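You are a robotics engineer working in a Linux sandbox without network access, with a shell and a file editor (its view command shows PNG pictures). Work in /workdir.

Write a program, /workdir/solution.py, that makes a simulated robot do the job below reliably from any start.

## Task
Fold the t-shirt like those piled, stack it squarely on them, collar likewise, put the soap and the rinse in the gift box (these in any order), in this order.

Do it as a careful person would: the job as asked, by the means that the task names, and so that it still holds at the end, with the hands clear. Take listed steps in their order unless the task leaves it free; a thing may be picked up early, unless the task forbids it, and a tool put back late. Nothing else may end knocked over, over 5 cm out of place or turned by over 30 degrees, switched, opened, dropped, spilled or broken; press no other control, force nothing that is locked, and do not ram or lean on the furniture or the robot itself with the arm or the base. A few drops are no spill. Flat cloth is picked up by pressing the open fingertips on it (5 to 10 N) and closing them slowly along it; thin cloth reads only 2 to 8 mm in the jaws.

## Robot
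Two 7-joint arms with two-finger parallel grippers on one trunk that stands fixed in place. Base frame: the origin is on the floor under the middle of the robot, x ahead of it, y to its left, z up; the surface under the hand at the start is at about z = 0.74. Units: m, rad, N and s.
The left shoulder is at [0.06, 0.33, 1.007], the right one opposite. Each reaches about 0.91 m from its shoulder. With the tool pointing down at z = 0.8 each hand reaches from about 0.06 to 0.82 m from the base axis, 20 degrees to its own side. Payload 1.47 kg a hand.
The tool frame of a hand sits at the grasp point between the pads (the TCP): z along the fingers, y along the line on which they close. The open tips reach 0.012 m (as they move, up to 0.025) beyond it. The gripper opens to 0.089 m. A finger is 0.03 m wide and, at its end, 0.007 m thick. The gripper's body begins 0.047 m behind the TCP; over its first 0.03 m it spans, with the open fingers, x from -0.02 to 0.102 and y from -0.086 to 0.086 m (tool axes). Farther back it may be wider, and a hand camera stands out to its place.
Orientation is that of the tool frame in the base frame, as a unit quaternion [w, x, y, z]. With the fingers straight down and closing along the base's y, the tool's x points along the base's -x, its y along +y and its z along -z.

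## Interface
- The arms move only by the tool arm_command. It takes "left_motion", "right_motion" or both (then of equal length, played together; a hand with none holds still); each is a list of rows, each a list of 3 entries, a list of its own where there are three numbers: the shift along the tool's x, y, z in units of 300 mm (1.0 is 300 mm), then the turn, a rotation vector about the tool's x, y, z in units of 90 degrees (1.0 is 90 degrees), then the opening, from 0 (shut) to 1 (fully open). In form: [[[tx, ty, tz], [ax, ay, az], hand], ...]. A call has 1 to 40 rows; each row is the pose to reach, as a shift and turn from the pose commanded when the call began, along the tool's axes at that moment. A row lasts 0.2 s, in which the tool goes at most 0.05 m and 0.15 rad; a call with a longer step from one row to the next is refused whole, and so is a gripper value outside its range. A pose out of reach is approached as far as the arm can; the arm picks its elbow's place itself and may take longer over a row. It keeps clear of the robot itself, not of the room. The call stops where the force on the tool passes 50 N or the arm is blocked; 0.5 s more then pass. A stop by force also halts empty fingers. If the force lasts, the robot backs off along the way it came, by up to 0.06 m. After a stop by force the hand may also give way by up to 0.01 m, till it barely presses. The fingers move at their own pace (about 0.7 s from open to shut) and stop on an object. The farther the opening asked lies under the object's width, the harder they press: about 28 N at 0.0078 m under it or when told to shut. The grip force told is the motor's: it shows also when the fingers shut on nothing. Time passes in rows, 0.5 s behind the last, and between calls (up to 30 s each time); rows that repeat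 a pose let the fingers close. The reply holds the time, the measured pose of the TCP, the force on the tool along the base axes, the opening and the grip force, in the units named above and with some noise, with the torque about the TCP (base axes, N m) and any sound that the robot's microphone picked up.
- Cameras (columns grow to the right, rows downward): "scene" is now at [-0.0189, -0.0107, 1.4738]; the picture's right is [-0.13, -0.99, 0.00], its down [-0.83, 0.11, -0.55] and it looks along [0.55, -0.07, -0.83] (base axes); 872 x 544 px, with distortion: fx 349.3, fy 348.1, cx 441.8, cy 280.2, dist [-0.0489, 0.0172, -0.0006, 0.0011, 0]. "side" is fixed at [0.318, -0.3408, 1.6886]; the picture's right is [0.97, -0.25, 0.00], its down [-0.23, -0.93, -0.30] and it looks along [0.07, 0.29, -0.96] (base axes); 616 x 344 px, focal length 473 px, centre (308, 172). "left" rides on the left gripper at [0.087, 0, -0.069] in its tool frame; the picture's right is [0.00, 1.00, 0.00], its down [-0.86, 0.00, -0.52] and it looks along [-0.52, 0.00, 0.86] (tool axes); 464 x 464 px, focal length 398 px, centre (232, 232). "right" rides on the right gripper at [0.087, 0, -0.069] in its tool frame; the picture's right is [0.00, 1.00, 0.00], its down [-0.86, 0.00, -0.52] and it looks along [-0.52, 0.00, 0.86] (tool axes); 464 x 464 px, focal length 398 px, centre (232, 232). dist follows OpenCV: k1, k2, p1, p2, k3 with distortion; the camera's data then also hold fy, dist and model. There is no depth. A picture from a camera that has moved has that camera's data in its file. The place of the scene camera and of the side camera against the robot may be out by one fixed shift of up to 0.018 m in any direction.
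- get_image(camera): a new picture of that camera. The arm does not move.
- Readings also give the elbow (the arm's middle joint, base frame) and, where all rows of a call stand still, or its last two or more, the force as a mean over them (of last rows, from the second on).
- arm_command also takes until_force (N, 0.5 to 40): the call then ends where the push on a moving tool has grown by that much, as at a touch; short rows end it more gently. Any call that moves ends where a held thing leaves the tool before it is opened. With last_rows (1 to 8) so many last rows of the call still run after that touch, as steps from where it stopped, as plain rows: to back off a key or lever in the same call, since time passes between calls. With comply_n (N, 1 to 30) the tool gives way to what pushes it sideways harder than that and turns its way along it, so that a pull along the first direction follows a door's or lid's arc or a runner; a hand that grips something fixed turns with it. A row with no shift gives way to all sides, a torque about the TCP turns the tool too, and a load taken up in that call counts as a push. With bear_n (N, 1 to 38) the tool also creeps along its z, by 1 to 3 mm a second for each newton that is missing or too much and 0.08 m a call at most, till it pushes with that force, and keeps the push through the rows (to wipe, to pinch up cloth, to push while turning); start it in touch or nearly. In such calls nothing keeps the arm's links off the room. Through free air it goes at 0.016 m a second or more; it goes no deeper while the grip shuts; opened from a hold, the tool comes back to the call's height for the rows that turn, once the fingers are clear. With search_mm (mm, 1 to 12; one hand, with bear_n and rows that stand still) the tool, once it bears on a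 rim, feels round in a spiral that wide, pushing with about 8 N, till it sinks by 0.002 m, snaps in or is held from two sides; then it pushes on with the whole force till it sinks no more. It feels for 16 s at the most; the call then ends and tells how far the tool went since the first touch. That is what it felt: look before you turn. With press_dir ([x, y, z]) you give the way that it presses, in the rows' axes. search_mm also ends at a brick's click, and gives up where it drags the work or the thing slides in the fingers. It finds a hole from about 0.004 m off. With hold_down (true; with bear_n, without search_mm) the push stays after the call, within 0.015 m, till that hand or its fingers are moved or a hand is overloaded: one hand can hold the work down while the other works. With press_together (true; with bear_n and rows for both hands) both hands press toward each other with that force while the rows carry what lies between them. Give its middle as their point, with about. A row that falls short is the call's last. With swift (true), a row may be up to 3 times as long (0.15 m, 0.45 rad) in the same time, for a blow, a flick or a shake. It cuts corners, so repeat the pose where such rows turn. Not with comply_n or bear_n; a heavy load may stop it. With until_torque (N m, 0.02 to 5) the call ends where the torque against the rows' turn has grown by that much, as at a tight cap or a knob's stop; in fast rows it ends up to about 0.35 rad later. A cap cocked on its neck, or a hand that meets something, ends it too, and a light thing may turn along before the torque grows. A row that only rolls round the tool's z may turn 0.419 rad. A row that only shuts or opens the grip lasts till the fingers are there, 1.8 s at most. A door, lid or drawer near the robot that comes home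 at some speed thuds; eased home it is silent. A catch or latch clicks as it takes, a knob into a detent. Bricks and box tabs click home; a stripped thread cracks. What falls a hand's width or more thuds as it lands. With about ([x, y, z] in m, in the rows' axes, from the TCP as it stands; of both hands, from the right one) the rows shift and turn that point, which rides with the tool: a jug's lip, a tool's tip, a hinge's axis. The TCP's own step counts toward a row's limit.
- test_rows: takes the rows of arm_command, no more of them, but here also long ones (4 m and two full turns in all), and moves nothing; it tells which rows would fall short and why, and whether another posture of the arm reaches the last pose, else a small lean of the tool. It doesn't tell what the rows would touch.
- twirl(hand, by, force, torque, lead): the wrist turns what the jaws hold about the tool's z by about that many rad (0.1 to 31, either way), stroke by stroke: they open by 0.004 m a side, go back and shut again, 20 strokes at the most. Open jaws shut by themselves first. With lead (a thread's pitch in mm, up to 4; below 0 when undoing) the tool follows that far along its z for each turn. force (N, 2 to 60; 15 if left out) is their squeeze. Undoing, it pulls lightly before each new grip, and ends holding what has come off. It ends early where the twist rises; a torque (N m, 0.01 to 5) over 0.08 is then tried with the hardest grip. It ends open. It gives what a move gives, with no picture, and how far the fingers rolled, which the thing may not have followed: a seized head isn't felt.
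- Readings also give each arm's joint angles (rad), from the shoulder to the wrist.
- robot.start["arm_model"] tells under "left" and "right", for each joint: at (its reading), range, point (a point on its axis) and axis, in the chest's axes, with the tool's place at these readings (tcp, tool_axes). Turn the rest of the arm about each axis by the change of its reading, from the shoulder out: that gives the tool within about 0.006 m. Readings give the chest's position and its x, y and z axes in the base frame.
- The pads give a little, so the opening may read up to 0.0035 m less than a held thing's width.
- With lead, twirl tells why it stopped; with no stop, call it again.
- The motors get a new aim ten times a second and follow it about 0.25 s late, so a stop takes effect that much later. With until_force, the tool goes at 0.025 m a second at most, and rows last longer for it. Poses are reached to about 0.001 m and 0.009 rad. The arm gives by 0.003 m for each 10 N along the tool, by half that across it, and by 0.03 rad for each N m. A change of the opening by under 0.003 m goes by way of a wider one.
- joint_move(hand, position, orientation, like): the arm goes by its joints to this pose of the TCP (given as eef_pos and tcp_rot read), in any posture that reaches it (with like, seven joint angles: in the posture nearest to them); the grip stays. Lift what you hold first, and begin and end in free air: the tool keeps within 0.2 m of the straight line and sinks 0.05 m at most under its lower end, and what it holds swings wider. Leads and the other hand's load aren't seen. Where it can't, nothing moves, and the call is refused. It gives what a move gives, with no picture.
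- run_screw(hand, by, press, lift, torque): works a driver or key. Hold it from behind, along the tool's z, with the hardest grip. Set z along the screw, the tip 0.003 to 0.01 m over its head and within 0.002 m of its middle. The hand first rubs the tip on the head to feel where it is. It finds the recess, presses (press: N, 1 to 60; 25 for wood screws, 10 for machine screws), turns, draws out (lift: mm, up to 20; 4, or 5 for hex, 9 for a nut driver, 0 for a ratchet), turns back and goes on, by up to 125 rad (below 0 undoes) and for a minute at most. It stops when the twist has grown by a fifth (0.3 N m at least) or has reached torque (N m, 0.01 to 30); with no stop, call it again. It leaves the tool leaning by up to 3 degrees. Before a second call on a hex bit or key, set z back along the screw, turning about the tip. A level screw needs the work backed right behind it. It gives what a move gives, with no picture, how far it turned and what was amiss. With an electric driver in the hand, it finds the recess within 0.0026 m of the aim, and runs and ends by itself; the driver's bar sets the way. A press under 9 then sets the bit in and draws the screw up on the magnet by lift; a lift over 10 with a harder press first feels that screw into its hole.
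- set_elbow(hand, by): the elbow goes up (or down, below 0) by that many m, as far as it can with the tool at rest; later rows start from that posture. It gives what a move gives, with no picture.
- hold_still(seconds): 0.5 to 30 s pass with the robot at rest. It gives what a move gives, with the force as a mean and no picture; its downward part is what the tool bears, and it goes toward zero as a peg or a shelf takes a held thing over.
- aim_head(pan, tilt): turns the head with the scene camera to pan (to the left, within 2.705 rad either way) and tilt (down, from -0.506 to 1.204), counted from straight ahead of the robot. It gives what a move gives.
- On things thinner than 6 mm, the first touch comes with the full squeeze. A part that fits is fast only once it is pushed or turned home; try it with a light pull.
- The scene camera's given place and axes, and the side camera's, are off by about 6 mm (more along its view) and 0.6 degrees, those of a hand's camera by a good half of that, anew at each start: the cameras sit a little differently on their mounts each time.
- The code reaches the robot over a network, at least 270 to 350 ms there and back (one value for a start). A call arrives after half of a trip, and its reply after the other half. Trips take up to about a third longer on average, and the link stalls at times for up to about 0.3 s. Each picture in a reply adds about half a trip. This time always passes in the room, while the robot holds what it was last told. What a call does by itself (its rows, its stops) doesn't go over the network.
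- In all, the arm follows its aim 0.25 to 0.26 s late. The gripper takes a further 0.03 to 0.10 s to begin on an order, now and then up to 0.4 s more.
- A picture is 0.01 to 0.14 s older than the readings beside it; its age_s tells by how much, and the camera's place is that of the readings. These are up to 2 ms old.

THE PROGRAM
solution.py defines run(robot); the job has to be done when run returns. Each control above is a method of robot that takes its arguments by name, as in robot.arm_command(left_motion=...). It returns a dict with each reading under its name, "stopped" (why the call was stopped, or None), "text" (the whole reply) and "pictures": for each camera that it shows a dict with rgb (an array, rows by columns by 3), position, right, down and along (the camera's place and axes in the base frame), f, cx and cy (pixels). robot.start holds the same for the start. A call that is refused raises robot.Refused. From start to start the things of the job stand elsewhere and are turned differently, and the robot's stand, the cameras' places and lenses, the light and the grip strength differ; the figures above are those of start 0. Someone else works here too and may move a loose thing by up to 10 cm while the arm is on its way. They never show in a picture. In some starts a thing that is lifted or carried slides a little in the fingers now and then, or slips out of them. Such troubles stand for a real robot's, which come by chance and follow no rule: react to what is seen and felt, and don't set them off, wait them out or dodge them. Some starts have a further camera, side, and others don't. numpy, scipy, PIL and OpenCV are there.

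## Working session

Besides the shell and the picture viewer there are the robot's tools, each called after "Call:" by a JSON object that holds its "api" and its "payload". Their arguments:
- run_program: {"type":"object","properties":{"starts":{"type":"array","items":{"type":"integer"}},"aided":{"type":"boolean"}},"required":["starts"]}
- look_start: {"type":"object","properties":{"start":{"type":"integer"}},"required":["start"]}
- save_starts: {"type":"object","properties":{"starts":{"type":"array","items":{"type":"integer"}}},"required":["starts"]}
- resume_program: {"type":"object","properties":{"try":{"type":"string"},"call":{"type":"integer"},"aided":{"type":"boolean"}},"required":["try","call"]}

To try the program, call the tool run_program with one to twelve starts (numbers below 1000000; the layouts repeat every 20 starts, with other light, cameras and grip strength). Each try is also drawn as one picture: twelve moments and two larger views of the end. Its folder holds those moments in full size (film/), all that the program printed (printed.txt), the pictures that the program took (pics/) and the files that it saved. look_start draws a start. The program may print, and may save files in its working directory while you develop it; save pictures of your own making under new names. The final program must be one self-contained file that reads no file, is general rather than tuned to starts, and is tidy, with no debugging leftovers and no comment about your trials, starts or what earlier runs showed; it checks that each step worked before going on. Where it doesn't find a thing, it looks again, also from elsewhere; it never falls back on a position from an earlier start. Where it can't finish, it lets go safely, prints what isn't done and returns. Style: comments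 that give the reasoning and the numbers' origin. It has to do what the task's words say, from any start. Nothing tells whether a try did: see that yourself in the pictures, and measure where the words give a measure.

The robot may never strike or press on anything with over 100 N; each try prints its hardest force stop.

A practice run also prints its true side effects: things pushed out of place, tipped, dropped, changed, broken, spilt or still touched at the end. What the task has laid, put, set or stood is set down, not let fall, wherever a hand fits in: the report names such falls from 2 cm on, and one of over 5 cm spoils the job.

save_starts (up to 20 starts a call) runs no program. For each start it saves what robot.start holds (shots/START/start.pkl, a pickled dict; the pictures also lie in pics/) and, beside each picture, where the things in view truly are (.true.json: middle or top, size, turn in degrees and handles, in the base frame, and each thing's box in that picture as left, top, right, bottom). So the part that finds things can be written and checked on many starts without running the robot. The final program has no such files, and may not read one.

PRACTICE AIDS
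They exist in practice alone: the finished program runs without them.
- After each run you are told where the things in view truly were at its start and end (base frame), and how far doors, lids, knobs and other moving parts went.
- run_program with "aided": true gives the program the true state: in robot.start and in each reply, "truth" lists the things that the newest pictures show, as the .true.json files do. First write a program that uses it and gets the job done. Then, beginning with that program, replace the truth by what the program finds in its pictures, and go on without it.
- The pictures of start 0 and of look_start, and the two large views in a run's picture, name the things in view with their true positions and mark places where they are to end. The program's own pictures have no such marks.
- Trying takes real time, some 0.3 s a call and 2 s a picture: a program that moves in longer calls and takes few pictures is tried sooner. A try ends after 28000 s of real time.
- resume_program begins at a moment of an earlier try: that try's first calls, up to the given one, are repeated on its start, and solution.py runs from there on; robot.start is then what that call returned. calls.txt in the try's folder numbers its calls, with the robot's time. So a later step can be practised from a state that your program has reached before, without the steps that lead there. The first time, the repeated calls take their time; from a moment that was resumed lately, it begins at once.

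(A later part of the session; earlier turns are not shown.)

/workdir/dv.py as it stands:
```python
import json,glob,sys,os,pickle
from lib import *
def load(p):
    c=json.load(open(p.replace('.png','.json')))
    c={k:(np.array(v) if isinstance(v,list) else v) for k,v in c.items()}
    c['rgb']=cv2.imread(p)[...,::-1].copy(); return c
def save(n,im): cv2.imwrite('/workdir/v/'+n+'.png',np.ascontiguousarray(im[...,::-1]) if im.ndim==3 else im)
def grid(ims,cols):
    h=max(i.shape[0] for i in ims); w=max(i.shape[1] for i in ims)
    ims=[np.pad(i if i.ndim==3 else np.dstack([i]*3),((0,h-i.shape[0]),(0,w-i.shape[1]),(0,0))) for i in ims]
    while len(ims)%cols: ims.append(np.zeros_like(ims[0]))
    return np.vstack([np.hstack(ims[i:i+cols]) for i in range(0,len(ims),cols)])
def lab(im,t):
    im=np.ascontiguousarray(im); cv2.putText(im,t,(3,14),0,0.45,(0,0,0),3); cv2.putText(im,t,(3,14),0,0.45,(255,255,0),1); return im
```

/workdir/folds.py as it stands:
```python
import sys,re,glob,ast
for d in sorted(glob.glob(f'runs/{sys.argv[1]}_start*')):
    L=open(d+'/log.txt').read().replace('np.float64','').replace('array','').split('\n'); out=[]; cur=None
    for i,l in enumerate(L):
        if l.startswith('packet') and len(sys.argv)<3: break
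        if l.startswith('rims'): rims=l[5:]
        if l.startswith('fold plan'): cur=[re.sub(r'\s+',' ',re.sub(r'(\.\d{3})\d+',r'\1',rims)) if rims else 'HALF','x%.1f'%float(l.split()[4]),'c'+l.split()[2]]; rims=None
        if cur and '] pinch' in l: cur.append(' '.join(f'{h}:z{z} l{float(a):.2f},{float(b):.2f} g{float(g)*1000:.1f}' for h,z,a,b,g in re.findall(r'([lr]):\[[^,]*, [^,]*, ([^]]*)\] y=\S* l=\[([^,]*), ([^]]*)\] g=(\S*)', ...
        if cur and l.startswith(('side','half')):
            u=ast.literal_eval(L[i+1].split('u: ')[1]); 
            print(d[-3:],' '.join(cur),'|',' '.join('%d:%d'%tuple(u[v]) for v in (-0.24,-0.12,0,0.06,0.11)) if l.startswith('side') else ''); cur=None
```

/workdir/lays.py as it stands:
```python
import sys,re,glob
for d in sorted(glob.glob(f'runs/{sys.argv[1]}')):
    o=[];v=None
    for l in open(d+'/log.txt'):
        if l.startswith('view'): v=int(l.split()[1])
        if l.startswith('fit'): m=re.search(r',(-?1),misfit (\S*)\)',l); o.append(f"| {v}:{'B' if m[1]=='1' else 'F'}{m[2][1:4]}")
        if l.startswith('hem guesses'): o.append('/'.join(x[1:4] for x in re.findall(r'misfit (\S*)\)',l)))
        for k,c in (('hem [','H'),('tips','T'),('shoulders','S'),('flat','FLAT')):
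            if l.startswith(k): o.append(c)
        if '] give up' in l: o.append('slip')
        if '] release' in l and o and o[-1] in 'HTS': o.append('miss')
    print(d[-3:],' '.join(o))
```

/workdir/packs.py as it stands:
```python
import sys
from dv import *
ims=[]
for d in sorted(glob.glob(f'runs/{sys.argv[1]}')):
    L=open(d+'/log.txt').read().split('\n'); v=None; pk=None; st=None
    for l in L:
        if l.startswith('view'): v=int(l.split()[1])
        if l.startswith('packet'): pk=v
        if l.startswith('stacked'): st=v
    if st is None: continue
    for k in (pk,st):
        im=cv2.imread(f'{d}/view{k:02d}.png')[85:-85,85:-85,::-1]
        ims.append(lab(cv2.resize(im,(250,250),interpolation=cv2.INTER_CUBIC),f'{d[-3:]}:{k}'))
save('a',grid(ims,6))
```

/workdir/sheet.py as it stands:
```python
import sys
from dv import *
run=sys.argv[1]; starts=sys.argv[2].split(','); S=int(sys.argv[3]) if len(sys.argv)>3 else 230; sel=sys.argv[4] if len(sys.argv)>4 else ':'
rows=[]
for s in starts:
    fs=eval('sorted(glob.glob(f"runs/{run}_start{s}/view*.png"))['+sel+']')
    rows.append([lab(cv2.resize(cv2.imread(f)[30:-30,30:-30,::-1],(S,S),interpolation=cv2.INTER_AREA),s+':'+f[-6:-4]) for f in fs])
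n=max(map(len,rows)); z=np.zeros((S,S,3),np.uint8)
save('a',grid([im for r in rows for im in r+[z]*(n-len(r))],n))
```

Call:
{"api": "run_program", "payload": {"starts": [442,447,449,450,441,443,444,451,453,454,456,457], "aided": true}}

```text
start 442: the program ran to its end; ended at 472 s after 209 calls; force stops 0; side effects: none; picture: runs/021_start442/film.png
truly, at the start (base frame, m): tie-dyed t-shirt middle [0.555, -0.084, 0.772], its own corners (two of the hem, then the upper outer ends) [[0.634, -0.08, 0.741], [0.562, -0.088, 0.741], [0.506, 0.014, 0.741], [0.61, -0.161, 0.741]], the middle of its top edge [0.471, -0.062, 0.745], 21% lying open; soap middle [0.631, -0.292, 0.758], turned 132.0 degrees; gift box top [0.43, -0.394, 0.753], turned -89.0 degrees; rinse middle [0.665, -0.432, 0.785], turned -140.0 degrees; gift box middle [0.43, -0.394, 0.766], turned -89.0 degrees; gift board middle [0.5, -0.392, 0.744], turned -89.0 degrees; folded stock shirt middle [0.525, 0.205, 0.801], turned -87.0 degrees; folded stock shirt middle [0.524, 0.199, 0.78], turned -86.0 degrees; folded stock shirt middle [0.536, 0.206, 0.759], turned -89.0 degrees; market board middle [0.529, 0.204, 0.744], turned -87.0 degrees
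truly, at the end (base frame, m): tie-dyed t-shirt middle [0.536, 0.209, 0.825], its own corners (two of the hem, then the upper outer ends) [[0.631, 0.216, 0.816], [0.6, 0.2, 0.833], [0.557, 0.202, 0.829], [0.581, 0.28, 0.829]], the middle of its top edge [0.644, 0.227, 0.818], 28% lying open; soap middle [0.405, -0.416, 0.765], turned 90.0 degrees; gift box top [0.431, -0.398, 0.753], turned -90.0 degrees; rinse middle [0.466, -0.395, 0.789], turned -135.0 degrees; bandana middle [0.686, -0.56, 0.765], its own corners [[0.665, -0.58, 0.741], [0.592, -0.507, 0.747], [0.672, -0.609, 0.765], [0.808, -0.566, 0.741]], 17% lying open; gift board middle [0.5, -0.392, 0.744], turned -89.0 degrees; folded stock shirt middle [0.524, 0.205, 0.801], turned -87.0 degrees; gift box middle [0.431, -0.398, 0.766], turned -90.0 degrees; folded stock shirt middle [0.524, 0.199, 0.78], turned -86.0 degrees; folded stock shirt middle [0.536, 0.206, 0.759], turned -89.0 degrees; market board middle [0.529, 0.204, 0.744], turned -87.0 degrees

start 447: the program ran to its end; ended at 360 s after 167 calls; force stops 0; side effects: none; picture: runs/021_start447/film.png
truly, at the start (base frame, m): tie-dyed t-shirt middle [0.555, -0.084, 0.772], its own corners (two of the hem, then the upper outer ends) [[0.634, -0.079, 0.741], [0.562, -0.088, 0.741], [0.506, 0.014, 0.741], [0.61, -0.161, 0.741]], the middle of its top edge [0.471, -0.062, 0.745], 21% lying open; soap middle [0.658, -0.453, 0.761], turned 30.0 degrees; gift box top [0.463, -0.405, 0.753], turned -88.0 degrees; rinse middle [0.657, -0.297, 0.776], turned 76.0 degrees; gift box middle [0.463, -0.405, 0.766], turned -88.0 degrees; gift board middle [0.533, -0.403, 0.744], turned -88.0 degrees
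truly, at the end (base frame, m): tie-dyed t-shirt middle [0.537, 0.327, 0.824], its own corners (two of the hem, then the upper outer ends) [[0.646, 0.371, 0.823], [0.639, 0.316, 0.826], [0.508, 0.221, 0.817], [0.565, 0.327, 0.828]], the middle of its top edge [0.636, 0.324, 0.824], 27% lying open; soap middle [0.497, -0.389, 0.765], turned 92.0 degrees; gift box top [0.463, -0.405, 0.753], turned -88.0 degrees; rinse middle [0.43, -0.408, 0.789], turned 101.0 degrees; folded stock shirt middle [0.536, 0.322, 0.801], turned -93.0 degrees; folded stock shirt middle [0.536, 0.316, 0.78], turned -92.0 degrees; bandana middle [0.686, -0.56, 0.765], its own corners [[0.665, -0.58, 0.741], [0.592, -0.507, 0.747], [0.672, -0.609, 0.765], [0.809, -0.566, 0.741]], 17% lying open; folded stock shirt middle [0.546, 0.318, 0.759], turned -94.0 degrees; gift board middle [0.533, -0.403, 0.744], turned -88.0 degrees; market board middle [0.544, 0.321, 0.744], turned -92.0 degrees; gift box middle [0.463, -0.405, 0.766], turned -88.0 degrees

start 449: the program ran to its end; ended at 465 s after 209 calls; force stops 0; side effects: none; picture: runs/021_start449/film.png
truly, at the start (base frame, m): tie-dyed t-shirt middle [0.561, -0.066, 0.772], its own corners (two of the hem, then the upper outer ends) [[0.482, -0.07, 0.741], [0.554, -0.062, 0.741], [0.61, -0.164, 0.741], [0.506, 0.011, 0.741]], the middle of its top edge [0.645, -0.088, 0.745], 20% lying open; soap middle [0.696, -0.449, 0.758], turned 87.0 degrees; gift box top [0.446, -0.399, 0.753], turned -93.0 degrees; rinse middle [0.599, -0.464, 0.785], turned -41.0 degrees; gift box middle [0.446, -0.399, 0.766], turned -93.0 degrees; gift board middle [0.516, -0.403, 0.744], turned -93.0 degrees; folded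 stock shirt middle [0.506, 0.214, 0.801], turned -106.0 degrees; folded stock shirt middle [0.503, 0.208, 0.78], turned -105.0 degrees; folded stock shirt middle [0.513, 0.209, 0.759], turned -108.0 degrees; bandana middle [0.686, -0.56, 0.765], its own corners [[0.665, -0.58, 0.741], [0.592, -0.507, 0.747], [0.672, -0.609, 0.765], [0.809, -0.566, 0.741]], 17% lying open; market board middle [0.509, 0.211, 0.744], turned -106.0 degrees
truly, at the end (base frame, m): tie-dyed t-shirt middle [0.5, 0.214, 0.824], its own corners (two of the hem, then the upper outer ends) [[0.609, 0.223, 0.821], [0.586, 0.157, 0.827], [0.488, 0.182, 0.819], [0.541, 0.243, 0.82]], the middle of its top edge [0.594, 0.165, 0.825], 28% lying open; soap middle [0.412, -0.416, 0.765], turned 86.0 degrees; gift box top [0.446, -0.401, 0.753], turned -93.0 degrees; rinse middle [0.479, -0.413, 0.789], turned 44.0 degrees; bandana middle [0.686, -0.56, 0.765], its own corners [[0.665, -0.58, 0.741], [0.592, -0.507, 0.747], [0.672, -0.609, 0.765], [0.809, -0.566, 0.741]], 17% lying open; gift board middle [0.516, -0.404, 0.744], turned -93.0 degrees; gift box middle [0.446, -0.401, 0.766], turned -93.0 degrees; folded stock shirt middle [0.506, 0.214, 0.801], turned -106.0 degrees; folded stock shirt middle [0.503, 0.208, 0.78], turned -105.0 degrees; folded stock shirt middle [0.513, 0.209, 0.759], turned -108.0 degrees; market board middle [0.509, 0.211, 0.744], turned -106.0 degrees

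start 450: the program ran to its end; ended at 395 s after 181 calls; force stops 0; side effects: none; picture: runs/021_start450/film.png
truly, at the start (base frame, m): tie-dyed t-shirt middle [0.461, -0.066, 0.772], its own corners (two of the hem, then the upper outer ends) [[0.382, -0.07, 0.741], [0.454, -0.062, 0.741], [0.51, -0.164, 0.741], [0.406, 0.011, 0.741]], the middle of its top edge [0.545, -0.088, 0.745], 20% lying open; soap middle [0.458, -0.242, 0.752], turned 67.0 degrees; gift box top [0.372, -0.39, 0.753], turned -93.0 degrees; rinse middle [0.489, -0.342, 0.785], turned -112.0 degrees; gift box middle [0.372, -0.39, 0.766], turned -93.0 degrees; gift board middle [0.442, -0.394, 0.744], turned -93.0 degrees; bandana middle [0.586, -0.56, 0.765], its own corners [[0.565, -0.58, 0.741], [0.492, -0.507, 0.747], [0.572, -0.609, 0.765], [0.708, -0.566, 0.741]], 17% lying open; folded stock shirt middle [0.414, 0.282, 0.801], turned -81.0 degrees; folded stock shirt middle [0.414, 0.276, 0.78], turned -80.0 degrees; folded stock shirt middle [0.425, 0.288, 0.759], turned -82.0 degrees; market board middle [0.418, 0.282, 0.744], turned -81.0 degrees
truly, at the end (base frame, m): tie-dyed t-shirt middle [0.413, 0.282, 0.824], its own corners (two of the hem, then the upper outer ends) [[0.497, 0.339, 0.823], [0.496, 0.302, 0.829], [0.448, 0.19, 0.823], [0.425, 0.313, 0.825]], the middle of its top edge [0.517, 0.304, 0.82], 27% lying open; soap middle [0.336, -0.406, 0.765], turned 87.0 degrees; gift box top [0.372, -0.39, 0.753], turned -93.0 degrees; rinse middle [0.407, -0.386, 0.789], turned -92.0 degrees; bandana middle [0.586, -0.56, 0.765], its own corners [[0.565, -0.58, 0.741], [0.492, -0.507, 0.747], [0.572, -0.609, 0.765], [0.708, -0.566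, 0.741]], 17% lying open; gift board middle [0.442, -0.394, 0.744], turned -93.0 degrees; folded stock shirt middle [0.413, 0.282, 0.801], turned -81.0 degrees; folded stock shirt middle [0.414, 0.276, 0.78], turned -80.0 degrees; folded stock shirt middle [0.425, 0.288, 0.759], turned -82.0 degrees; gift box middle [0.372, -0.39, 0.766], turned -93.0 degrees; market board middle [0.418, 0.282, 0.744], turned -81.0 degrees

start 441: the program ran to its end; ended at 381 s after 170 calls; force stops 0; side effects: none; picture: runs/021_start441/film.png
truly, at the start (base frame, m): tie-dyed t-shirt middle [0.511, 0.084, 0.772], its own corners (two of the hem, then the upper outer ends) [[0.432, 0.08, 0.741], [0.504, 0.088, 0.741], [0.56, -0.014, 0.741], [0.456, 0.161, 0.741]], the middle of its top edge [0.595, 0.062, 0.745], 20% lying open; soap middle [0.6, -0.248, 0.761], turned -6.0 degrees; gift box top [0.428, -0.24, 0.753], turned -91.0 degrees; rinse middle [0.615, -0.181, 0.785], turned 94.0 degrees; gift box middle [0.428, -0.24, 0.766], turned -91.0 degrees; gift board middle [0.498, -0.242, 0.744], turned -91.0 degrees; folded stock shirt middle [0.484, 0.439, 0.801], turned -64.0 degrees; folded stock shirt middle [0.485, 0.433, 0.78], turned -63.0 degrees; bandana middle [0.636, -0.41, 0.765], its own corners [[0.615, -0.43, 0.741], [0.542, -0.357, 0.747], [0.622, -0.459, 0.765], [0.758, -0.416, 0.741]], 17% lying open
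truly, at the end (base frame, m): tie-dyed t-shirt middle [0.473, 0.435, 0.827], its own corners (two of the hem, then the upper outer ends) [[0.541, 0.473, 0.826], [0.549, 0.445, 0.827], [0.493, 0.441, 0.829], [0.446, 0.46, 0.82]], the middle of its top edge [0.577, 0.479, 0.813], 27% lying open; soap middle [0.398, -0.259, 0.765], turned -91.0 degrees; gift box top [0.428, -0.24, 0.753], turned -91.0 degrees; rinse middle [0.467, -0.237, 0.789], turned 94.0 degrees; bandana middle [0.636, -0.41, 0.765], its own corners [[0.615, -0.43, 0.741], [0.542, -0.357, 0.747], [0.622, -0.459, 0.765], [0.758, -0.416, 0.741]], 17% lying open; folded stock shirt middle [0.484, 0.439, 0.801], turned -64.0 degrees; folded stock shirt middle [0.485, 0.433, 0.78], turned -63.0 degrees; folded stock shirt middle [0.492, 0.438, 0.759], turned -66.0 degrees; market board middle [0.488, 0.44, 0.744], turned -64.0 degrees; gift board middle [0.498, -0.242, 0.744], turned -91.0 degrees; gift box middle [0.428, -0.24, 0.766], turned -91.0 degrees

start 443: the program ran to its end; ended at 369 s after 170 calls; force stops 0; side effects: none; picture: runs/021_start443/film.png
truly, at the start (base frame, m): tie-dyed t-shirt middle [0.511, 0.034, 0.772], its own corners (two of the hem, then the upper outer ends) [[0.432, 0.03, 0.741], [0.504, 0.038, 0.741], [0.56, -0.064, 0.741], [0.456, 0.111, 0.741]], the middle of its top edge [0.595, 0.012, 0.745], 20% lying open; soap middle [0.591, -0.113, 0.752], turned 98.0 degrees; gift box top [0.388, -0.302, 0.753], turned -89.0 degrees; rinse middle [0.501, -0.359, 0.785], turned -171.0 degrees; bandana middle [0.636, -0.46, 0.765], its own corners [[0.615, -0.48, 0.741], [0.542, -0.407, 0.747], [0.622, -0.509, 0.765], [0.758, -0.466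, 0.741]], 17% lying open; gift box middle [0.388, -0.302, 0.766], turned -89.0 degrees; gift board middle [0.458, -0.301, 0.744], turned -89.0 degrees
truly, at the end (base frame, m): tie-dyed t-shirt middle [0.446, 0.433, 0.825], its own corners (two of the hem, then the upper outer ends) [[0.539, 0.461, 0.822], [0.525, 0.41, 0.826], [0.487, 0.463, 0.841], [0.474, 0.462, 0.816]], the middle of its top edge [0.558, 0.423, 0.813], 27% lying open; soap middle [0.416, -0.29, 0.765], turned 90.0 degrees; gift box top [0.388, -0.302, 0.753], turned -89.0 degrees; rinse middle [0.351, -0.296, 0.789], turned -170.0 degrees; bandana middle [0.636, -0.46, 0.765], its own corners [[0.615, -0.48, 0.741], [0.542, -0.407, 0.747], [0.622, -0.509, 0.765], [0.758, -0.466, 0.741]], 17% lying open; folded stock shirt middle [0.451, 0.428, 0.801], turned -98.0 degrees; folded stock shirt middle [0.449, 0.422, 0.78], turned -97.0 degrees; folded stock shirt middle [0.459, 0.418, 0.759], turned -100.0 degrees; market board middle [0.455, 0.426, 0.744], turned -98.0 degrees; gift board middle [0.458, -0.301, 0.744], turned -89.0 degrees; gift box middle [0.388, -0.302, 0.766], turned -89.0 degrees

start 444: the program ran to its end; ended at 449 s after 203 calls; force stops 0; side effects: none; picture: runs/021_start444/film.png
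truly, at the start (base frame, m): tie-dyed t-shirt middle [0.461, 0.034, 0.772], its own corners (two of the hem, then the upper outer ends) [[0.382, 0.03, 0.741], [0.454, 0.038, 0.741], [0.51, -0.064, 0.741], [0.406, 0.111, 0.741]], the middle of its top edge [0.545, 0.012, 0.745], 20% lying open; soap middle [0.454, -0.135, 0.752], turned 34.0 degrees; gift box top [0.355, -0.31, 0.753], turned -88.0 degrees; rinse middle [0.472, -0.336, 0.785], turned -168.0 degrees; bandana middle [0.586, -0.46, 0.765], its own corners [[0.565, -0.48, 0.741], [0.492, -0.407, 0.747], [0.572, -0.509, 0.765], [0.708, -0.466, 0.741]], 17% lying open; gift box middle [0.355, -0.31, 0.766], turned -88.0 degrees; gift board middle [0.425, -0.308, 0.744], turned -88.0 degrees; folded stock shirt middle [0.421, 0.338, 0.801], turned -68.0 degrees; folded stock shirt middle [0.422, 0.332, 0.78], turned -67.0 degrees; folded stock shirt middle [0.43, 0.339, 0.759], turned -70.0 degrees; market board middle [0.425, 0.338, 0.744], turned -68.0 degrees
truly, at the end (base frame, m): tie-dyed t-shirt middle [0.416, 0.342, 0.824], its own corners (two of the hem, then the upper outer ends) [[0.494, 0.414, 0.828], [0.504, 0.357, 0.824], [0.408, 0.223, 0.788], [0.354, 0.414, 0.823]], the middle of its top edge [0.527, 0.375, 0.817], 29% lying open; soap middle [0.385, -0.297, 0.765], turned 91.0 degrees; gift box top [0.355, -0.31, 0.753], turned -88.0 degrees; rinse middle [0.319, -0.309, 0.789], turned -168.0 degrees; bandana middle [0.586, -0.46, 0.765], its own corners [[0.565, -0.48, 0.741], [0.492, -0.407, 0.747], [0.572, -0.509, 0.765], [0.708, -0.466, 0.741]], 17% lying open; folded stock shirt middle [0.419, 0.336, 0.801], turned -68.0 degrees; folded stock shirt middle [0.42, 0.331, 0.78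], turned -67.0 degrees; folded stock shirt middle [0.428, 0.338, 0.759], turned -70.0 degrees; market board middle [0.425, 0.338, 0.744], turned -68.0 degrees; gift board middle [0.425, -0.308, 0.744], turned -88.0 degrees; gift box middle [0.355, -0.31, 0.766], turned -88.0 degrees

start 451: the program ran to its end; ended at 447 s after 216 calls; force stops 0; side effects: none; picture: runs/021_start451/film.png
truly, at the start (base frame, m): tie-dyed t-shirt middle [0.461, 0.084, 0.772], its own corners (two of the hem, then the upper outer ends) [[0.382, 0.08, 0.741], [0.454, 0.088, 0.741], [0.51, -0.014, 0.741], [0.406, 0.161, 0.741]], the middle of its top edge [0.545, 0.062, 0.745], 20% lying open; soap middle [0.471, -0.241, 0.761], turned -74.0 degrees; gift box top [0.476, -0.123, 0.75], turned -80.0 degrees; rinse middle [0.705, -0.3, 0.776], turned -85.0 degrees; gift board middle [0.403, -0.243, 0.744], turned -92.0 degrees; gift box middle [0.476, -0.122, 0.763], turned -80.0 degrees; bandana middle [0.586, -0.41, 0.765], its own corners [[0.565, -0.43, 0.741], [0.492, -0.357, 0.747], [0.572, -0.459, 0.765], [0.708, -0.416, 0.741]], 17% lying open; folded stock shirt middle [0.401, 0.429, 0.801], turned -107.0 degrees
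truly, at the end (base frame, m): tie-dyed t-shirt middle [0.4, 0.428, 0.825], its own corners (two of the hem, then the upper outer ends) [[0.516, 0.453, 0.828], [0.481, 0.401, 0.826], [0.416, 0.402, 0.821], [0.392, 0.516, 0.826]], the middle of its top edge [0.502, 0.397, 0.818], 26% lying open; soap middle [0.506, -0.103, 0.76], turned -81.0 degrees; gift box top [0.478, -0.125, 0.75], turned -81.0 degrees; rinse middle [0.444, -0.136, 0.787], turned -74.0 degrees; bandana middle [0.586, -0.41, 0.765], its own corners [[0.565, -0.43, 0.741], [0.492, -0.357, 0.747], [0.572, -0.459, 0.765], [0.708, -0.416, 0.741]], 17% lying open; folded stock shirt middle [0.401, 0.429, 0.801], turned -107.0 degrees; folded stock shirt middle [0.399, 0.424, 0.78], turned -106.0 degrees; folded stock shirt middle [0.408, 0.424, 0.759], turned -108.0 degrees; market board middle [0.405, 0.427, 0.744], turned -107.0 degrees; gift board middle [0.403, -0.243, 0.744], turned -92.0 degrees; gift box middle [0.478, -0.124, 0.763], turned -81.0 degrees

start 453: the program ran to its end; ended at 380 s after 179 calls; force stops 0; side effects: none; picture: runs/021_start453/film.png
truly, at the start (base frame, m): tie-dyed t-shirt middle [0.461, 0.034, 0.772], its own corners (two of the hem, then the upper outer ends) [[0.382, 0.03, 0.741], [0.454, 0.038, 0.741], [0.51, -0.064, 0.741], [0.406, 0.111, 0.741]], the middle of its top edge [0.545, 0.012, 0.745], 20% lying open; soap middle [0.476, -0.292, 0.761], turned 77.0 degrees; gift box top [0.352, -0.275, 0.753], turned -101.0 degrees; rinse middle [0.584, -0.291, 0.785], turned 124.0 degrees; bandana middle [0.586, -0.46, 0.765], its own corners [[0.565, -0.48, 0.741], [0.492, -0.407, 0.747], [0.572, -0.509, 0.765], [0.708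, -0.466, 0.741]], 17% lying open; gift board middle [0.42, -0.289, 0.744], turned -101.0 degrees; gift box middle [0.352, -0.275, 0.766], turned -101.0 degrees; folded stock shirt middle [0.422, 0.349, 0.801], turned -87.0 degrees; folded stock shirt middle [0.422, 0.343, 0.78], turned -86.0 degrees
truly, at the end (base frame, m): tie-dyed t-shirt middle [0.417, 0.347, 0.826], its own corners (two of the hem, then the upper outer ends) [[0.505, 0.381, 0.824], [0.496, 0.33, 0.825], [0.453, 0.365, 0.825], [0.428, 0.433, 0.822]], the middle of its top edge [0.524, 0.329, 0.815], 27% lying open; soap middle [0.319, -0.285, 0.765], turned 80.0 degrees; gift box top [0.352, -0.275, 0.753], turned -101.0 degrees; rinse middle [0.39, -0.275, 0.789], turned 113.0 degrees; bandana middle [0.586, -0.46, 0.765], its own corners [[0.565, -0.48, 0.741], [0.492, -0.407, 0.747], [0.572, -0.509, 0.765], [0.708, -0.466, 0.741]], 17% lying open; folded stock shirt middle [0.422, 0.349, 0.801], turned -88.0 degrees; folded stock shirt middle [0.422, 0.343, 0.78], turned -86.0 degrees; folded stock shirt middle [0.434, 0.35, 0.759], turned -89.0 degrees; market board middle [0.427, 0.348, 0.744], turned -88.0 degrees; gift board middle [0.42, -0.289, 0.744], turned -101.0 degrees; gift box middle [0.352, -0.275, 0.766], turned -101.0 degrees

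start 454: the program ran to its end; ended at 545 s after 244 calls; force stops 0; side effects: none; picture: runs/021_start454/film.png
truly, at the start (base frame, m): tie-dyed t-shirt middle [0.555, -0.084, 0.772], its own corners (two of the hem, then the upper outer ends) [[0.634, -0.079, 0.741], [0.562, -0.088, 0.741], [0.506, 0.014, 0.741], [0.61, -0.161, 0.741]], the middle of its top edge [0.471, -0.062, 0.745], 21% lying open; soap middle [0.682, -0.353, 0.761], turned 8.0 degrees; gift box top [0.524, -0.321, 0.753], turned -179.0 degrees; rinse middle [0.65, -0.227, 0.776], turned 119.0 degrees; gift board middle [0.518, -0.383, 0.744], turned -90.0 degrees; gift box middle [0.524, -0.321, 0.766], turned -179.0 degrees; folded stock shirt middle [0.522, 0.219, 0.801], turned -97.0 degrees; bandana middle [0.686, -0.56, 0.765], its own corners [[0.665, -0.58, 0.741], [0.592, -0.507, 0.747], [0.672, -0.609, 0.765], [0.809, -0.566, 0.741]], 17% lying open; folded stock shirt middle [0.52, 0.213, 0.78], turned -95.0 degrees; folded stock shirt middle [0.53, 0.211, 0.759], turned -98.0 degrees; market board middle [0.526, 0.217, 0.744], turned -97.0 degrees
truly, at the end (base frame, m): tie-dyed t-shirt middle [0.519, 0.219, 0.824], its own corners (two of the hem, then the upper outer ends) [[0.605, 0.257, 0.821], [0.587, 0.167, 0.819], [0.526, 0.175, 0.82], [0.557, 0.263, 0.824]], the middle of its top edge [0.635, 0.209, 0.812], 31% lying open; soap middle [0.53, -0.25, 0.759], turned -179.0 degrees; gift box top [0.529, -0.287, 0.751], turned -180.0 degrees; rinse middle [0.537, -0.316, 0.79], turned 49.0 degrees; bandana middle [0.686, -0.56, 0.765], its own corners [[0.665, -0.58, 0.741], [0.592, -0.507, 0.747], [0.672, -0.609, 0.765], [0.809,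 -0.566, 0.741]], 17% lying open; gift board middle [0.518, -0.383, 0.744], turned -90.0 degrees; gift box middle [0.529, -0.286, 0.764], turned -180.0 degrees; folded stock shirt middle [0.521, 0.219, 0.801], turned -96.0 degrees; folded stock shirt middle [0.52, 0.213, 0.78], turned -95.0 degrees; folded stock shirt middle [0.53, 0.211, 0.759], turned -98.0 degrees; market board middle [0.526, 0.217, 0.744], turned -97.0 degrees

start 456: the program ran to its end; ended at 418 s after 188 calls; force stops 0; side effects: none; picture: runs/021_start456/film.png
truly, at the start (base frame, m): tie-dyed t-shirt middle [0.611, -0.016, 0.772], its own corners (two of the hem, then the upper outer ends) [[0.532, -0.02, 0.741], [0.604, -0.012, 0.741], [0.66, -0.114, 0.741], [0.556, 0.061, 0.741]], the middle of its top edge [0.695, -0.038, 0.745], 20% lying open; soap middle [0.711, -0.371, 0.761], turned 47.0 degrees; gift box top [0.519, -0.339, 0.753], turned -89.0 degrees; rinse middle [0.698, -0.204, 0.758], turned -178.0 degrees; gift box middle [0.519, -0.339, 0.766], turned -89.0 degrees; gift board middle [0.589, -0.337, 0.744], turned -89.0 degrees
truly, at the end (base frame, m): tie-dyed t-shirt middle [0.541, 0.35, 0.828], its own corners (two of the hem, then the upper outer ends) [[0.578, 0.394, 0.813], [0.604, 0.349, 0.819], [0.603, 0.285, 0.817], [0.506, 0.436, 0.825]], the middle of its top edge [0.649, 0.398, 0.821], 27% lying open; soap middle [0.556, -0.32, 0.765], turned 90.0 degrees; gift box top [0.519, -0.339, 0.753], turned -89.0 degrees; rinse middle [0.487, -0.317, 0.771], turned 180.0 degrees; folded stock shirt middle [0.551, 0.356, 0.801], turned -73.0 degrees; folded stock shirt middle [0.552, 0.35, 0.78], turned -71.0 degrees;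 bandana middle [0.736, -0.51, 0.765], its own corners [[0.715, -0.53, 0.741], [0.642, -0.457, 0.747], [0.722, -0.559, 0.765], [0.858, -0.516, 0.741]], 17% lying open; folded stock shirt middle [0.561, 0.36, 0.759], turned -74.0 degrees; gift board middle [0.589, -0.337, 0.744], turned -89.0 degrees; market board middle [0.556, 0.356, 0.744], turned -73.0 degrees; gift box middle [0.519, -0.339, 0.766], turned -89.0 degrees

start 457: the program ran to its end; ended at 464 s after 215 calls; force stops 0; side effects: none; picture: runs/021_start457/film.png
truly, at the start (base frame, m): tie-dyed t-shirt middle [0.455, -0.034, 0.772], its own corners (two of the hem, then the upper outer ends) [[0.534, -0.03, 0.741], [0.462, -0.038, 0.741], [0.406, 0.064, 0.741], [0.51, -0.111, 0.741]], the middle of its top edge [0.371, -0.012, 0.745], 21% lying open; soap middle [0.599, -0.345, 0.757], turned 177.0 degrees; gift box top [0.348, -0.333, 0.753], turned -90.0 degrees; rinse middle [0.484, -0.271, 0.785], turned -179.0 degrees; bandana middle [0.586, -0.51, 0.765], its own corners [[0.565, -0.53, 0.741], [0.492, -0.457, 0.747], [0.572, -0.559, 0.765], [0.708, -0.516, 0.741]], 17% lying open; gift box middle [0.348, -0.333, 0.766], turned -90.0 degrees; gift board middle [0.418, -0.333, 0.744], turned -90.0 degrees; folded stock shirt middle [0.441, 0.287, 0.801], turned -62.0 degrees
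truly, at the end (base frame, m): tie-dyed t-shirt middle [0.44, 0.285, 0.825], its own corners (two of the hem, then the upper outer ends) [[0.499, 0.332, 0.828], [0.486, 0.308, 0.826], [0.457, 0.302, 0.826], [0.398, 0.364, 0.829]], the middle of its top edge [0.546, 0.334, 0.813], 28% lying open; soap middle [0.319, -0.351, 0.765], turned -90.0 degrees; gift box top [0.348, -0.337, 0.753], turned -90.0 degrees; rinse middle [0.382, -0.329, 0.789], turned -130.0 degrees; bandana middle [0.585, -0.512, 0.764], its own corners [[0.565, -0.53, 0.741], [0.491, -0.458, 0.748], [0.578, -0.567, 0.759], [0.708, -0.515, 0.741]], 17% lying open; folded stock shirt middle [0.441, 0.287, 0.801], turned -62.0 degrees; folded stock shirt middle [0.443, 0.281, 0.78], turned -61.0 degrees; folded stock shirt middle [0.449, 0.286, 0.759], turned -63.0 degrees; market board middle [0.446, 0.288, 0.744], turned -62.0 degrees; gift board middle [0.418, -0.333, 0.744], turned -90.0 degrees; gift box middle [0.348, -0.337, 0.766], turned -90.0 degrees
```

```bash
cd /workdir; grep -c leant runs/021_*/log.txt | tr '\n' ' '; echo; cat runs/021_*/printed.txt | head; for d in runs/021_*; do echo -n "${d: -3} maxE=$(grep -oE 'l:\[[^r]*E=[-0-9.]+' $d/log.txt | sed 's/.*E=//' | sort -g | tail -1) minc=$(grep -oE '^c=[-0-9.]+' $d/log.txt | sed 's/c=//' | sort -g | head -1) "; grep -hE "^(packet|stacked)" $d/log.txt | sed -E 's/Pose\([^)]*misfit/m/; s/stacked (m [0-9.]+)\) Block\([^)]*\)/| \1/; s/packet Block\(\[[^]]*\],/P /; s/([0-9]\.[0-9]{3})[0-9]+/\1/g' | tr '\n' ' '; echo; done; grep -h truth runs/021_start444/log.txt | head -2 | cut -c1-700; python lays.py '021_*'; python packs.py '021_*'
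```

```text
runs/021_start441/log.txt:0 runs/021_start442/log.txt:0 runs/021_start443/log.txt:0 runs/021_start444/log.txt:0 runs/021_start447/log.txt:0 runs/021_start449/log.txt:0 runs/021_start450/log.txt:0 runs/021_start451/log.txt:0 runs/021_start453/log.txt:0 runs/021_start454/log.txt:0 runs/021_start456/log.txt:0 runs/021_start457/log.txt:0 
441 maxE=0.43 minc=0.01 P 1.2,[0.212, 0.177],0.758) m 0.055) stray 0.002 | m 0.038 off [ 0.    -0.001] -2.915 stray 0.003 
442 maxE=0.41 minc=0.02 P 349.3,[0.206, 0.188],0.758) m 0.121) stray 0.012 | m 0.164 off [ 0.007 -0.001] -0.423 stray 0.014 
443 maxE=0.43 minc=0.02 P -1.7,[0.229, 0.177],0.758) m 0.107) stray 0.002 | m 0.059 off [0.006 0.002] 0.862 stray 0.007 
444 maxE=0.39 minc=0.02 P -0.7,[0.218, 0.212],0.758) m 0.168) stray 0.013 | m 0.140 off [ 0.008 -0.006] -1.027 stray 0.013 
447 maxE=0.40 minc=0.01 P 350.4,[0.223, 0.181],0.758) m 0.068) stray 0.018 | m 0.054 off [0.006 0.005] 1.479 stray 0.014 
449 maxE=0.42 minc=0.02 P 350.3,[0.223, 0.189],0.758) m 0.035) stray 0.003 | m 0.053 off [ 0.006 -0.003] -3.700 stray 0.005 
450 maxE=0.39 minc=0.02 P 351.8,[0.23, 0.181],0.758) m 0.057) stray 0.020 | m 0.045 off [0.008 0.002] 1.375 stray 0.008 
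451 maxE=0.41 minc=0.01 P 4.3,[0.23, 0.176],0.758) m 0.074) stray 0.014 | m 0.067 off [ 0.009 -0.007] -0.044 stray 0.003 
453 maxE=0.42 minc=0.03 P 3.3,[0.23, 0.188],0.758) m 0.099) stray 0.003 | m 0.060 off [ 0.006 -0.006] -1.754 stray 0.005 
454 maxE=0.44 minc=-0.00 P -0.3,[0.238, 0.196],0.758) m 0.103) stray 0.005 | m 0.132 off [0.005 0.002] 0.058 stray 0.016 
456 maxE=0.42 minc=0.01 P 339.9,[0.23, 0.187],0.758) m 0.111) stray 0.009 | m 0.075 off [ 0.008 -0.003] 1.420 stray 0.002 
457 maxE=0.43 minc=0.01 P -3.1,[0.217, 0.19],0.758) m 0.058) stray 0.001 | m 0.040 off [ 0.004 -0.004] -0.799 stray 0.011 
truth {'name': 'tie-dyed t-shirt', 'centre': [0.416, 0.342, 0.824], 'corners': [[0.303, 0.386, 0.83], [0.402, 0.211, 0.791], [0.541, 0.303, 0.821], [0.469, 0.471, 0.809]], 'top_z': 0.849, 'own_corners': [[0.494, 0.414, 0.828], [0.504, 0.357, 0.824], [0.408, 0.223, 0.788], [0.354, 0.414, 0.823]], 'lies_open': 0.29, 'neck': [0.527, 0.375, 0.817]}
truth {'name': 'folded stock shirt', 'centre': [0.419, 0.336, 0.801], 'size': [0.189, 0.229, 0.021], 'yaw': -68.0, 'tilt': 0, 'foot_top_z': [0.79, 0.811]}
441 | 0:F.82 .53 T | 1:F.39 .09/.09 H | 2:B.03 FLAT
442 | 0:F.82 .54 T | 1:F.38 .12/.12 H | 2:B.04 FLAT
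443 | 0:F.81 .53 T | 1:B.39 .07/.07 H | 2:B.02 FLAT
444 | 0:F.82 .54 T | 1:B.44 .10/.10 H | 2:B.02 FLAT
447 | 0:F.82 .54 T | 1:B.45 .11/.11 H | 2:B.06 FLAT
449 | 0:F.82 .53 T | 1:B.46 .19/.19 H | 2:B.02 FLAT
450 | 0:F.82 .53 T | 1:B.43 .10/.10 H | 2:B.02 FLAT
451 | 0:F.82 .53 T | 1:B.40 .09/.09 H | 2:B.01 FLAT
453 | 0:F.82 .53 T | 1:B.45 .20/.20 H | 2:B.03 FLAT
454 | 0:F.82 .53 T | 1:B.42 .09/.09 H | 2:F.32 .06 H | 3:B.02 FLAT
456 | 0:F.82 .53 T | 1:F.35 .07/.07 H | 2:B.01 FLAT
457 | 0:F.82 .54 T | 1:F.39 .11/.11 H | 2:B.02 FLAT
```

View /workdir/v/a.png

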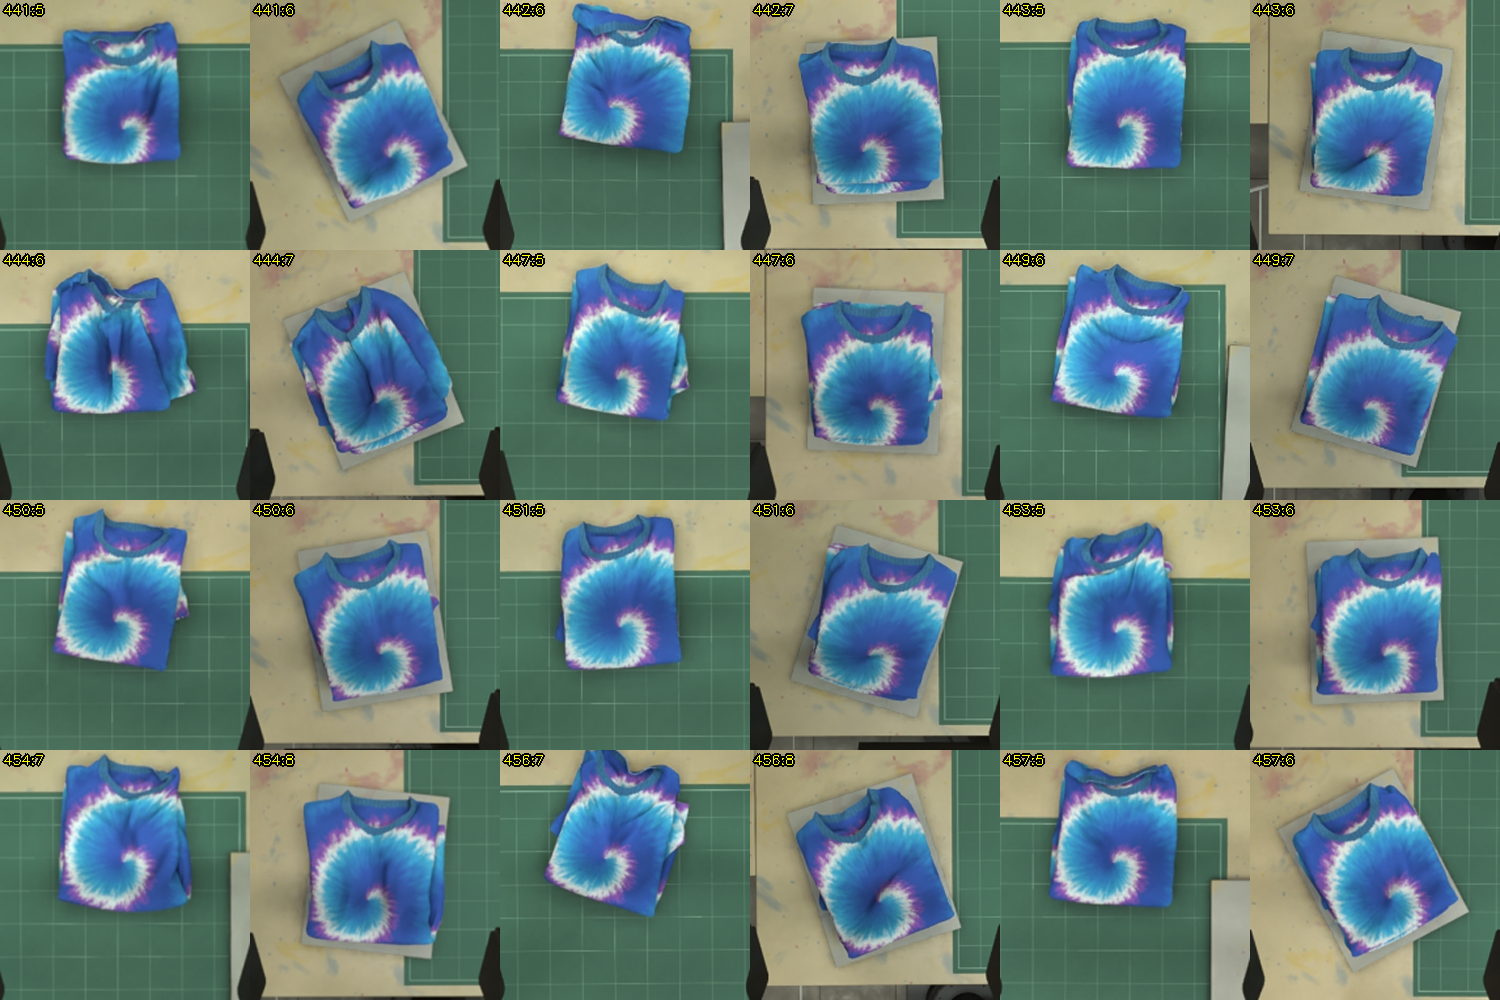

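```bash
cd /workdir; python folds.py 021 | cut -c1-170; python sheet.py 021 444,447,450,454 240 2:8
```

```text
441 [-0.161 -0.24 ] [-0.201 0.054] 0.094 x1.0 c2.1 l:z746 l0.30,0.04 g3.4 r:z744 l0.00,0.05 g4.5 | -88:142 -84:150 -78:204 -76:220 -72:144
441 [ 0.158 -0.246] [0.206 0.053] 0.099 x2.0 c5.22 l:z743 l0.12,-0.05 g3.0 r:z748 l0.01,0.36 g4.6 | -64:92 -71:96 -77:92 -79:105 -81:96
441 HALF x0.0 c0.52 l:z745 l0.05,-0.06 g6.1 r:z745 l0.06,0.00 g4.4 | 
442 [-0.164 -0.233] [-0.199 0.042] 0.094 x20.0 c20.04 r:z753 l0.00,0.05 g4.6 | -151:149 -115:154 -96:208 -101:229 -98:138
442 [-0.157 -0.216] None 0.094 x30.0 c30.09 r:z743 l-0.00,0.05 g3.3 | -85:139 -107:148 -100:210 -103:231 -98:138
442 [ 0.165 -0.242] [0.219 0.053] 0.093 x3.0 c4.13 l:z743 l0.01,0.00 g4.8 r:z746 l0.30,-0.07 g3.6 | -65:87 -91:92 -93:82 -102:84 -101:84
442 HALF x0.0 c2.02 l:z745 l0.05,-0.00 g6.2 r:z744 l0.05,0.06 g4.2 | 
443 [-0.16 -0.238] [-0.228 0.051] 0.094 x1.0 c2.53 l:z747 l0.37,0.05 g3.4 r:z744 l0.01,0.05 g3.0 | -86:146 -88:156 -90:222 -89:235 -92:158
443 [ 0.16 -0.249] [0.239 0.044] 0.099 x3.0 c7.33 l:z743 l0.06,-0.04 g3.2 r:z747 l0.36,-0.05 g3.2 | -75:87 -84:72 -94:73 -96:72 -103:72
443 HALF x0.0 c0.61 l:z745 l0.05,-0.06 g5.8 r:z744 l0.05,0.00 g4.1 | 
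444 [-0.16 -0.228] [-0.198 0.003] 0.094 x2.0 c3.66 l:z747 l0.01,-0.36 g2.1 r:z742 l0.01,0.05 g3.4 | -80:146 -88:152 -122:200 -135:185 -124:158
444 None [-0.133 0.053] 0.094 x20.0 c20.05 r:z744 l-0.01,0.04 g4.4 | -92:146 -84:154 -88:200 -77:185 -70:158
444 [ 0.155 -0.237] [0.212 0.02 ] 0.099 x2.0 c3.48 l:z742 l0.01,-0.05 g2.2 r:z747 l-0.01,0.36 g4.5 | -67:101 -68:103 -84:90 -87:97 -77:103
444 HALF x0.0 c0.52 l:z745 l0.05,0.01 g5.4 r:z743 l0.05,0.06 g4.2 | 
447 [-0.16 -0.235] [-0.2 0.035] 0.094 x2.0 c3.65 l:z748 l-0.00,-0.37 g6.0 r:z742 l0.01,0.04 g2.7 | -99:138 -100:143 -94:188 -90:189 -92:157
447 [ 0.161 -0.233] [0.207 0.041] 0.099 x2.0 c3.54 l:z744 l0.11,-0.06 g4.8 r:z747 l0.36,-0.07 g4.5 | -66:97 -80:89 -89:79 -93:79 -94:81
447 HALF x0.0 c1.05 l:z745 l0.05,-0.05 g4.8 r:z746 l0.05,-0.00 g3.5 | 
449 [-0.157 -0.244] [-0.195 0.05 ] 0.094 x20.0 c20.04 r:z754 l0.00,0.04 g4.2 | -131:162 -106:162 -85:194 -85:205 -83:172
449 [-0.152 -0.204] None 0.094 x30.0 c30.03 r:z742 l0.01,0.06 g3.7 | -85:149 -108:156 -93:204 -87:201 -83:174
449 [ 0.161 -0.24 ] [0.21 0.023] 0.099 x0.0 c1.33 l:z744 l0.00,-0.05 g3.3 r:z746 l0.29,-0.07 g3.2 | -66:96 -100:87 -105:73 -109:71 -113:72
449 HALF x0.0 c2.24 l:z746 l0.04,-0.18 g7.7 r:z745 l0.04,-0.12 g4.4 | 
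450 [-0.159 -0.239] [-0.201 0.021] 0.094 x2.0 c4.93 l:z749 l0.00,-0.37 g6.0 r:z743 l-0.05,0.04 g2.7 | -89:141 -93:151 -87:195 -87:191 -93:157
450 [ 0.155 -0.237] [0.202 0.035] 0.099 x0.0 c0.77 l:z744 l0.00,-0.04 g4.4 r:z746 l0.24,-0.05 g3.5 | -72:78 -82:79 -91:79 -95:81 -97:84
450 HALF x0.0 c1.07 l:z746 l0.04,-0.18 g6.0 r:z746 l0.05,-0.12 g5.9 | 
451 [-0.16 -0.235] [-0.197 0.02 ] 0.094 x0.0 c1.43 l:z746 l0.36,0.05 g3.7 r:z745 l0.00,0.04 g5.0 | -85:149 -87:153 -86:210 -86:206 -90:164
451 [ 0.155 -0.237] [0.23 0.031] 0.099 x2.0 c6.86 l:z742 l0.01,-0.05 g3.4 r:z749 l0.00,0.36 g4.0 | -69:89 -79:89 -86:82 -90:80 -94:78
451 HALF x0.0 c0.52 l:z745 l0.04,-0.06 g4.3 r:z744 l0.05,0.01 g5.5 | 
453 [-0.156 -0.241] [-0.199 0.028] 0.094 x1.0 c2.53 l:z747 l0.37,0.04 g3.4 r:z745 l0.07,0.05 g5.0 | -86:152 -80:154 -73:171 -71:195 -69:166
453 [ 0.159 -0.233] [0.196 0.071] 0.099 x2.0 c3.38 l:z743 l0.12,-0.05 g3.0 r:z747 l0.02,0.30 g4.9 | -65:101 -67:109 -69:106 -67:101 -65:104
453 HALF x0.0 c0.52 l:z743 l0.05,-0.07 g4.6 r:z745 l0.04,0.00 g4.8 | 
454 [-0.155 -0.241] [-0.179 0.024] 0.094 x20.0 c20.03 r:z754 l0.00,0.05 g4.8 | -116:158 -107:162 -73:205 -75:216 -78:178
454 [-0.151 -0.191] None 0.094 x30.0 c30.03 r:z745 l0.00,0.05 g3.6 | -80:157 -95:162 -83:205 -81:217 -79:176
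454 [ 0.158 -0.246] [0.217 0.046] 0.099 x0.0 c2.84 l:z745 l0.06,-0.04 g2.6 r:z747 l0.36,-0.03 g3.2 | -81:73 -100:85 -94:87 -93:90 -93:90
454 HALF x0.0 c1.11 l:z745 l0.05,-0.06 g4.7 r:z744 l0.05,0.01 g6.1 | 
456 [-0.161 -0.244] [-0.201 0.053] 0.094 x4.0 c9.41 l:z747 l0.01,-0.37 g3.7 r:z743 l0.06,0.04 g2.5 | -101:133 -100:145 -96:217 -123:223 -96:150
456 None [-0.121 0.036] 0.094 x20.0 c20.04 r:z743 l-0.00,0.05 g2.0 | -116:132 -99:144 -79:216 -92:222 -79:149
456 [ 0.16 -0.245] [0.238 0.048] 0.099 x20.0 c23.56 l:z745 l-0.24,-0.03 g2.6 | -89:86 -92:83 -94:70 -119:72 -99:71
456 None [-0.118 0.044] 0.093 x20.0 c20.05 r:z747 l0.01,0.04 g3.0 | -94:85 -84:95 -71:96 -65:101 -64:105
456 HALF x0.0 c1.78 l:z745 l0.05,-0.07 g6.6 r:z744 l0.05,0.06 g5.8 | 
457 [-0.159 -0.223] [-0.192 0.048] 0.094 x0.0 c3.65 l:z757 l0.36,0.04 g4.0 r:z743 l0.06,0.05 g2.9 | -77:147 -85:149 -88:222 -88:238 -85:165
457 [ 0.163 -0.242] [0.242 0.033] 0.099 x2.0 c2.69 l:z742 l0.00,0.01 g4.5 r:z745 l0.24,-0.05 g3.5 | -62:95 -69:105 -79:97 -83:93 -87:88
457 HALF x0.0 c1.11 l:z744 l0.05,-0.18 g6.3 r:z746 l0.05,-0.12 g6.5 | 
```

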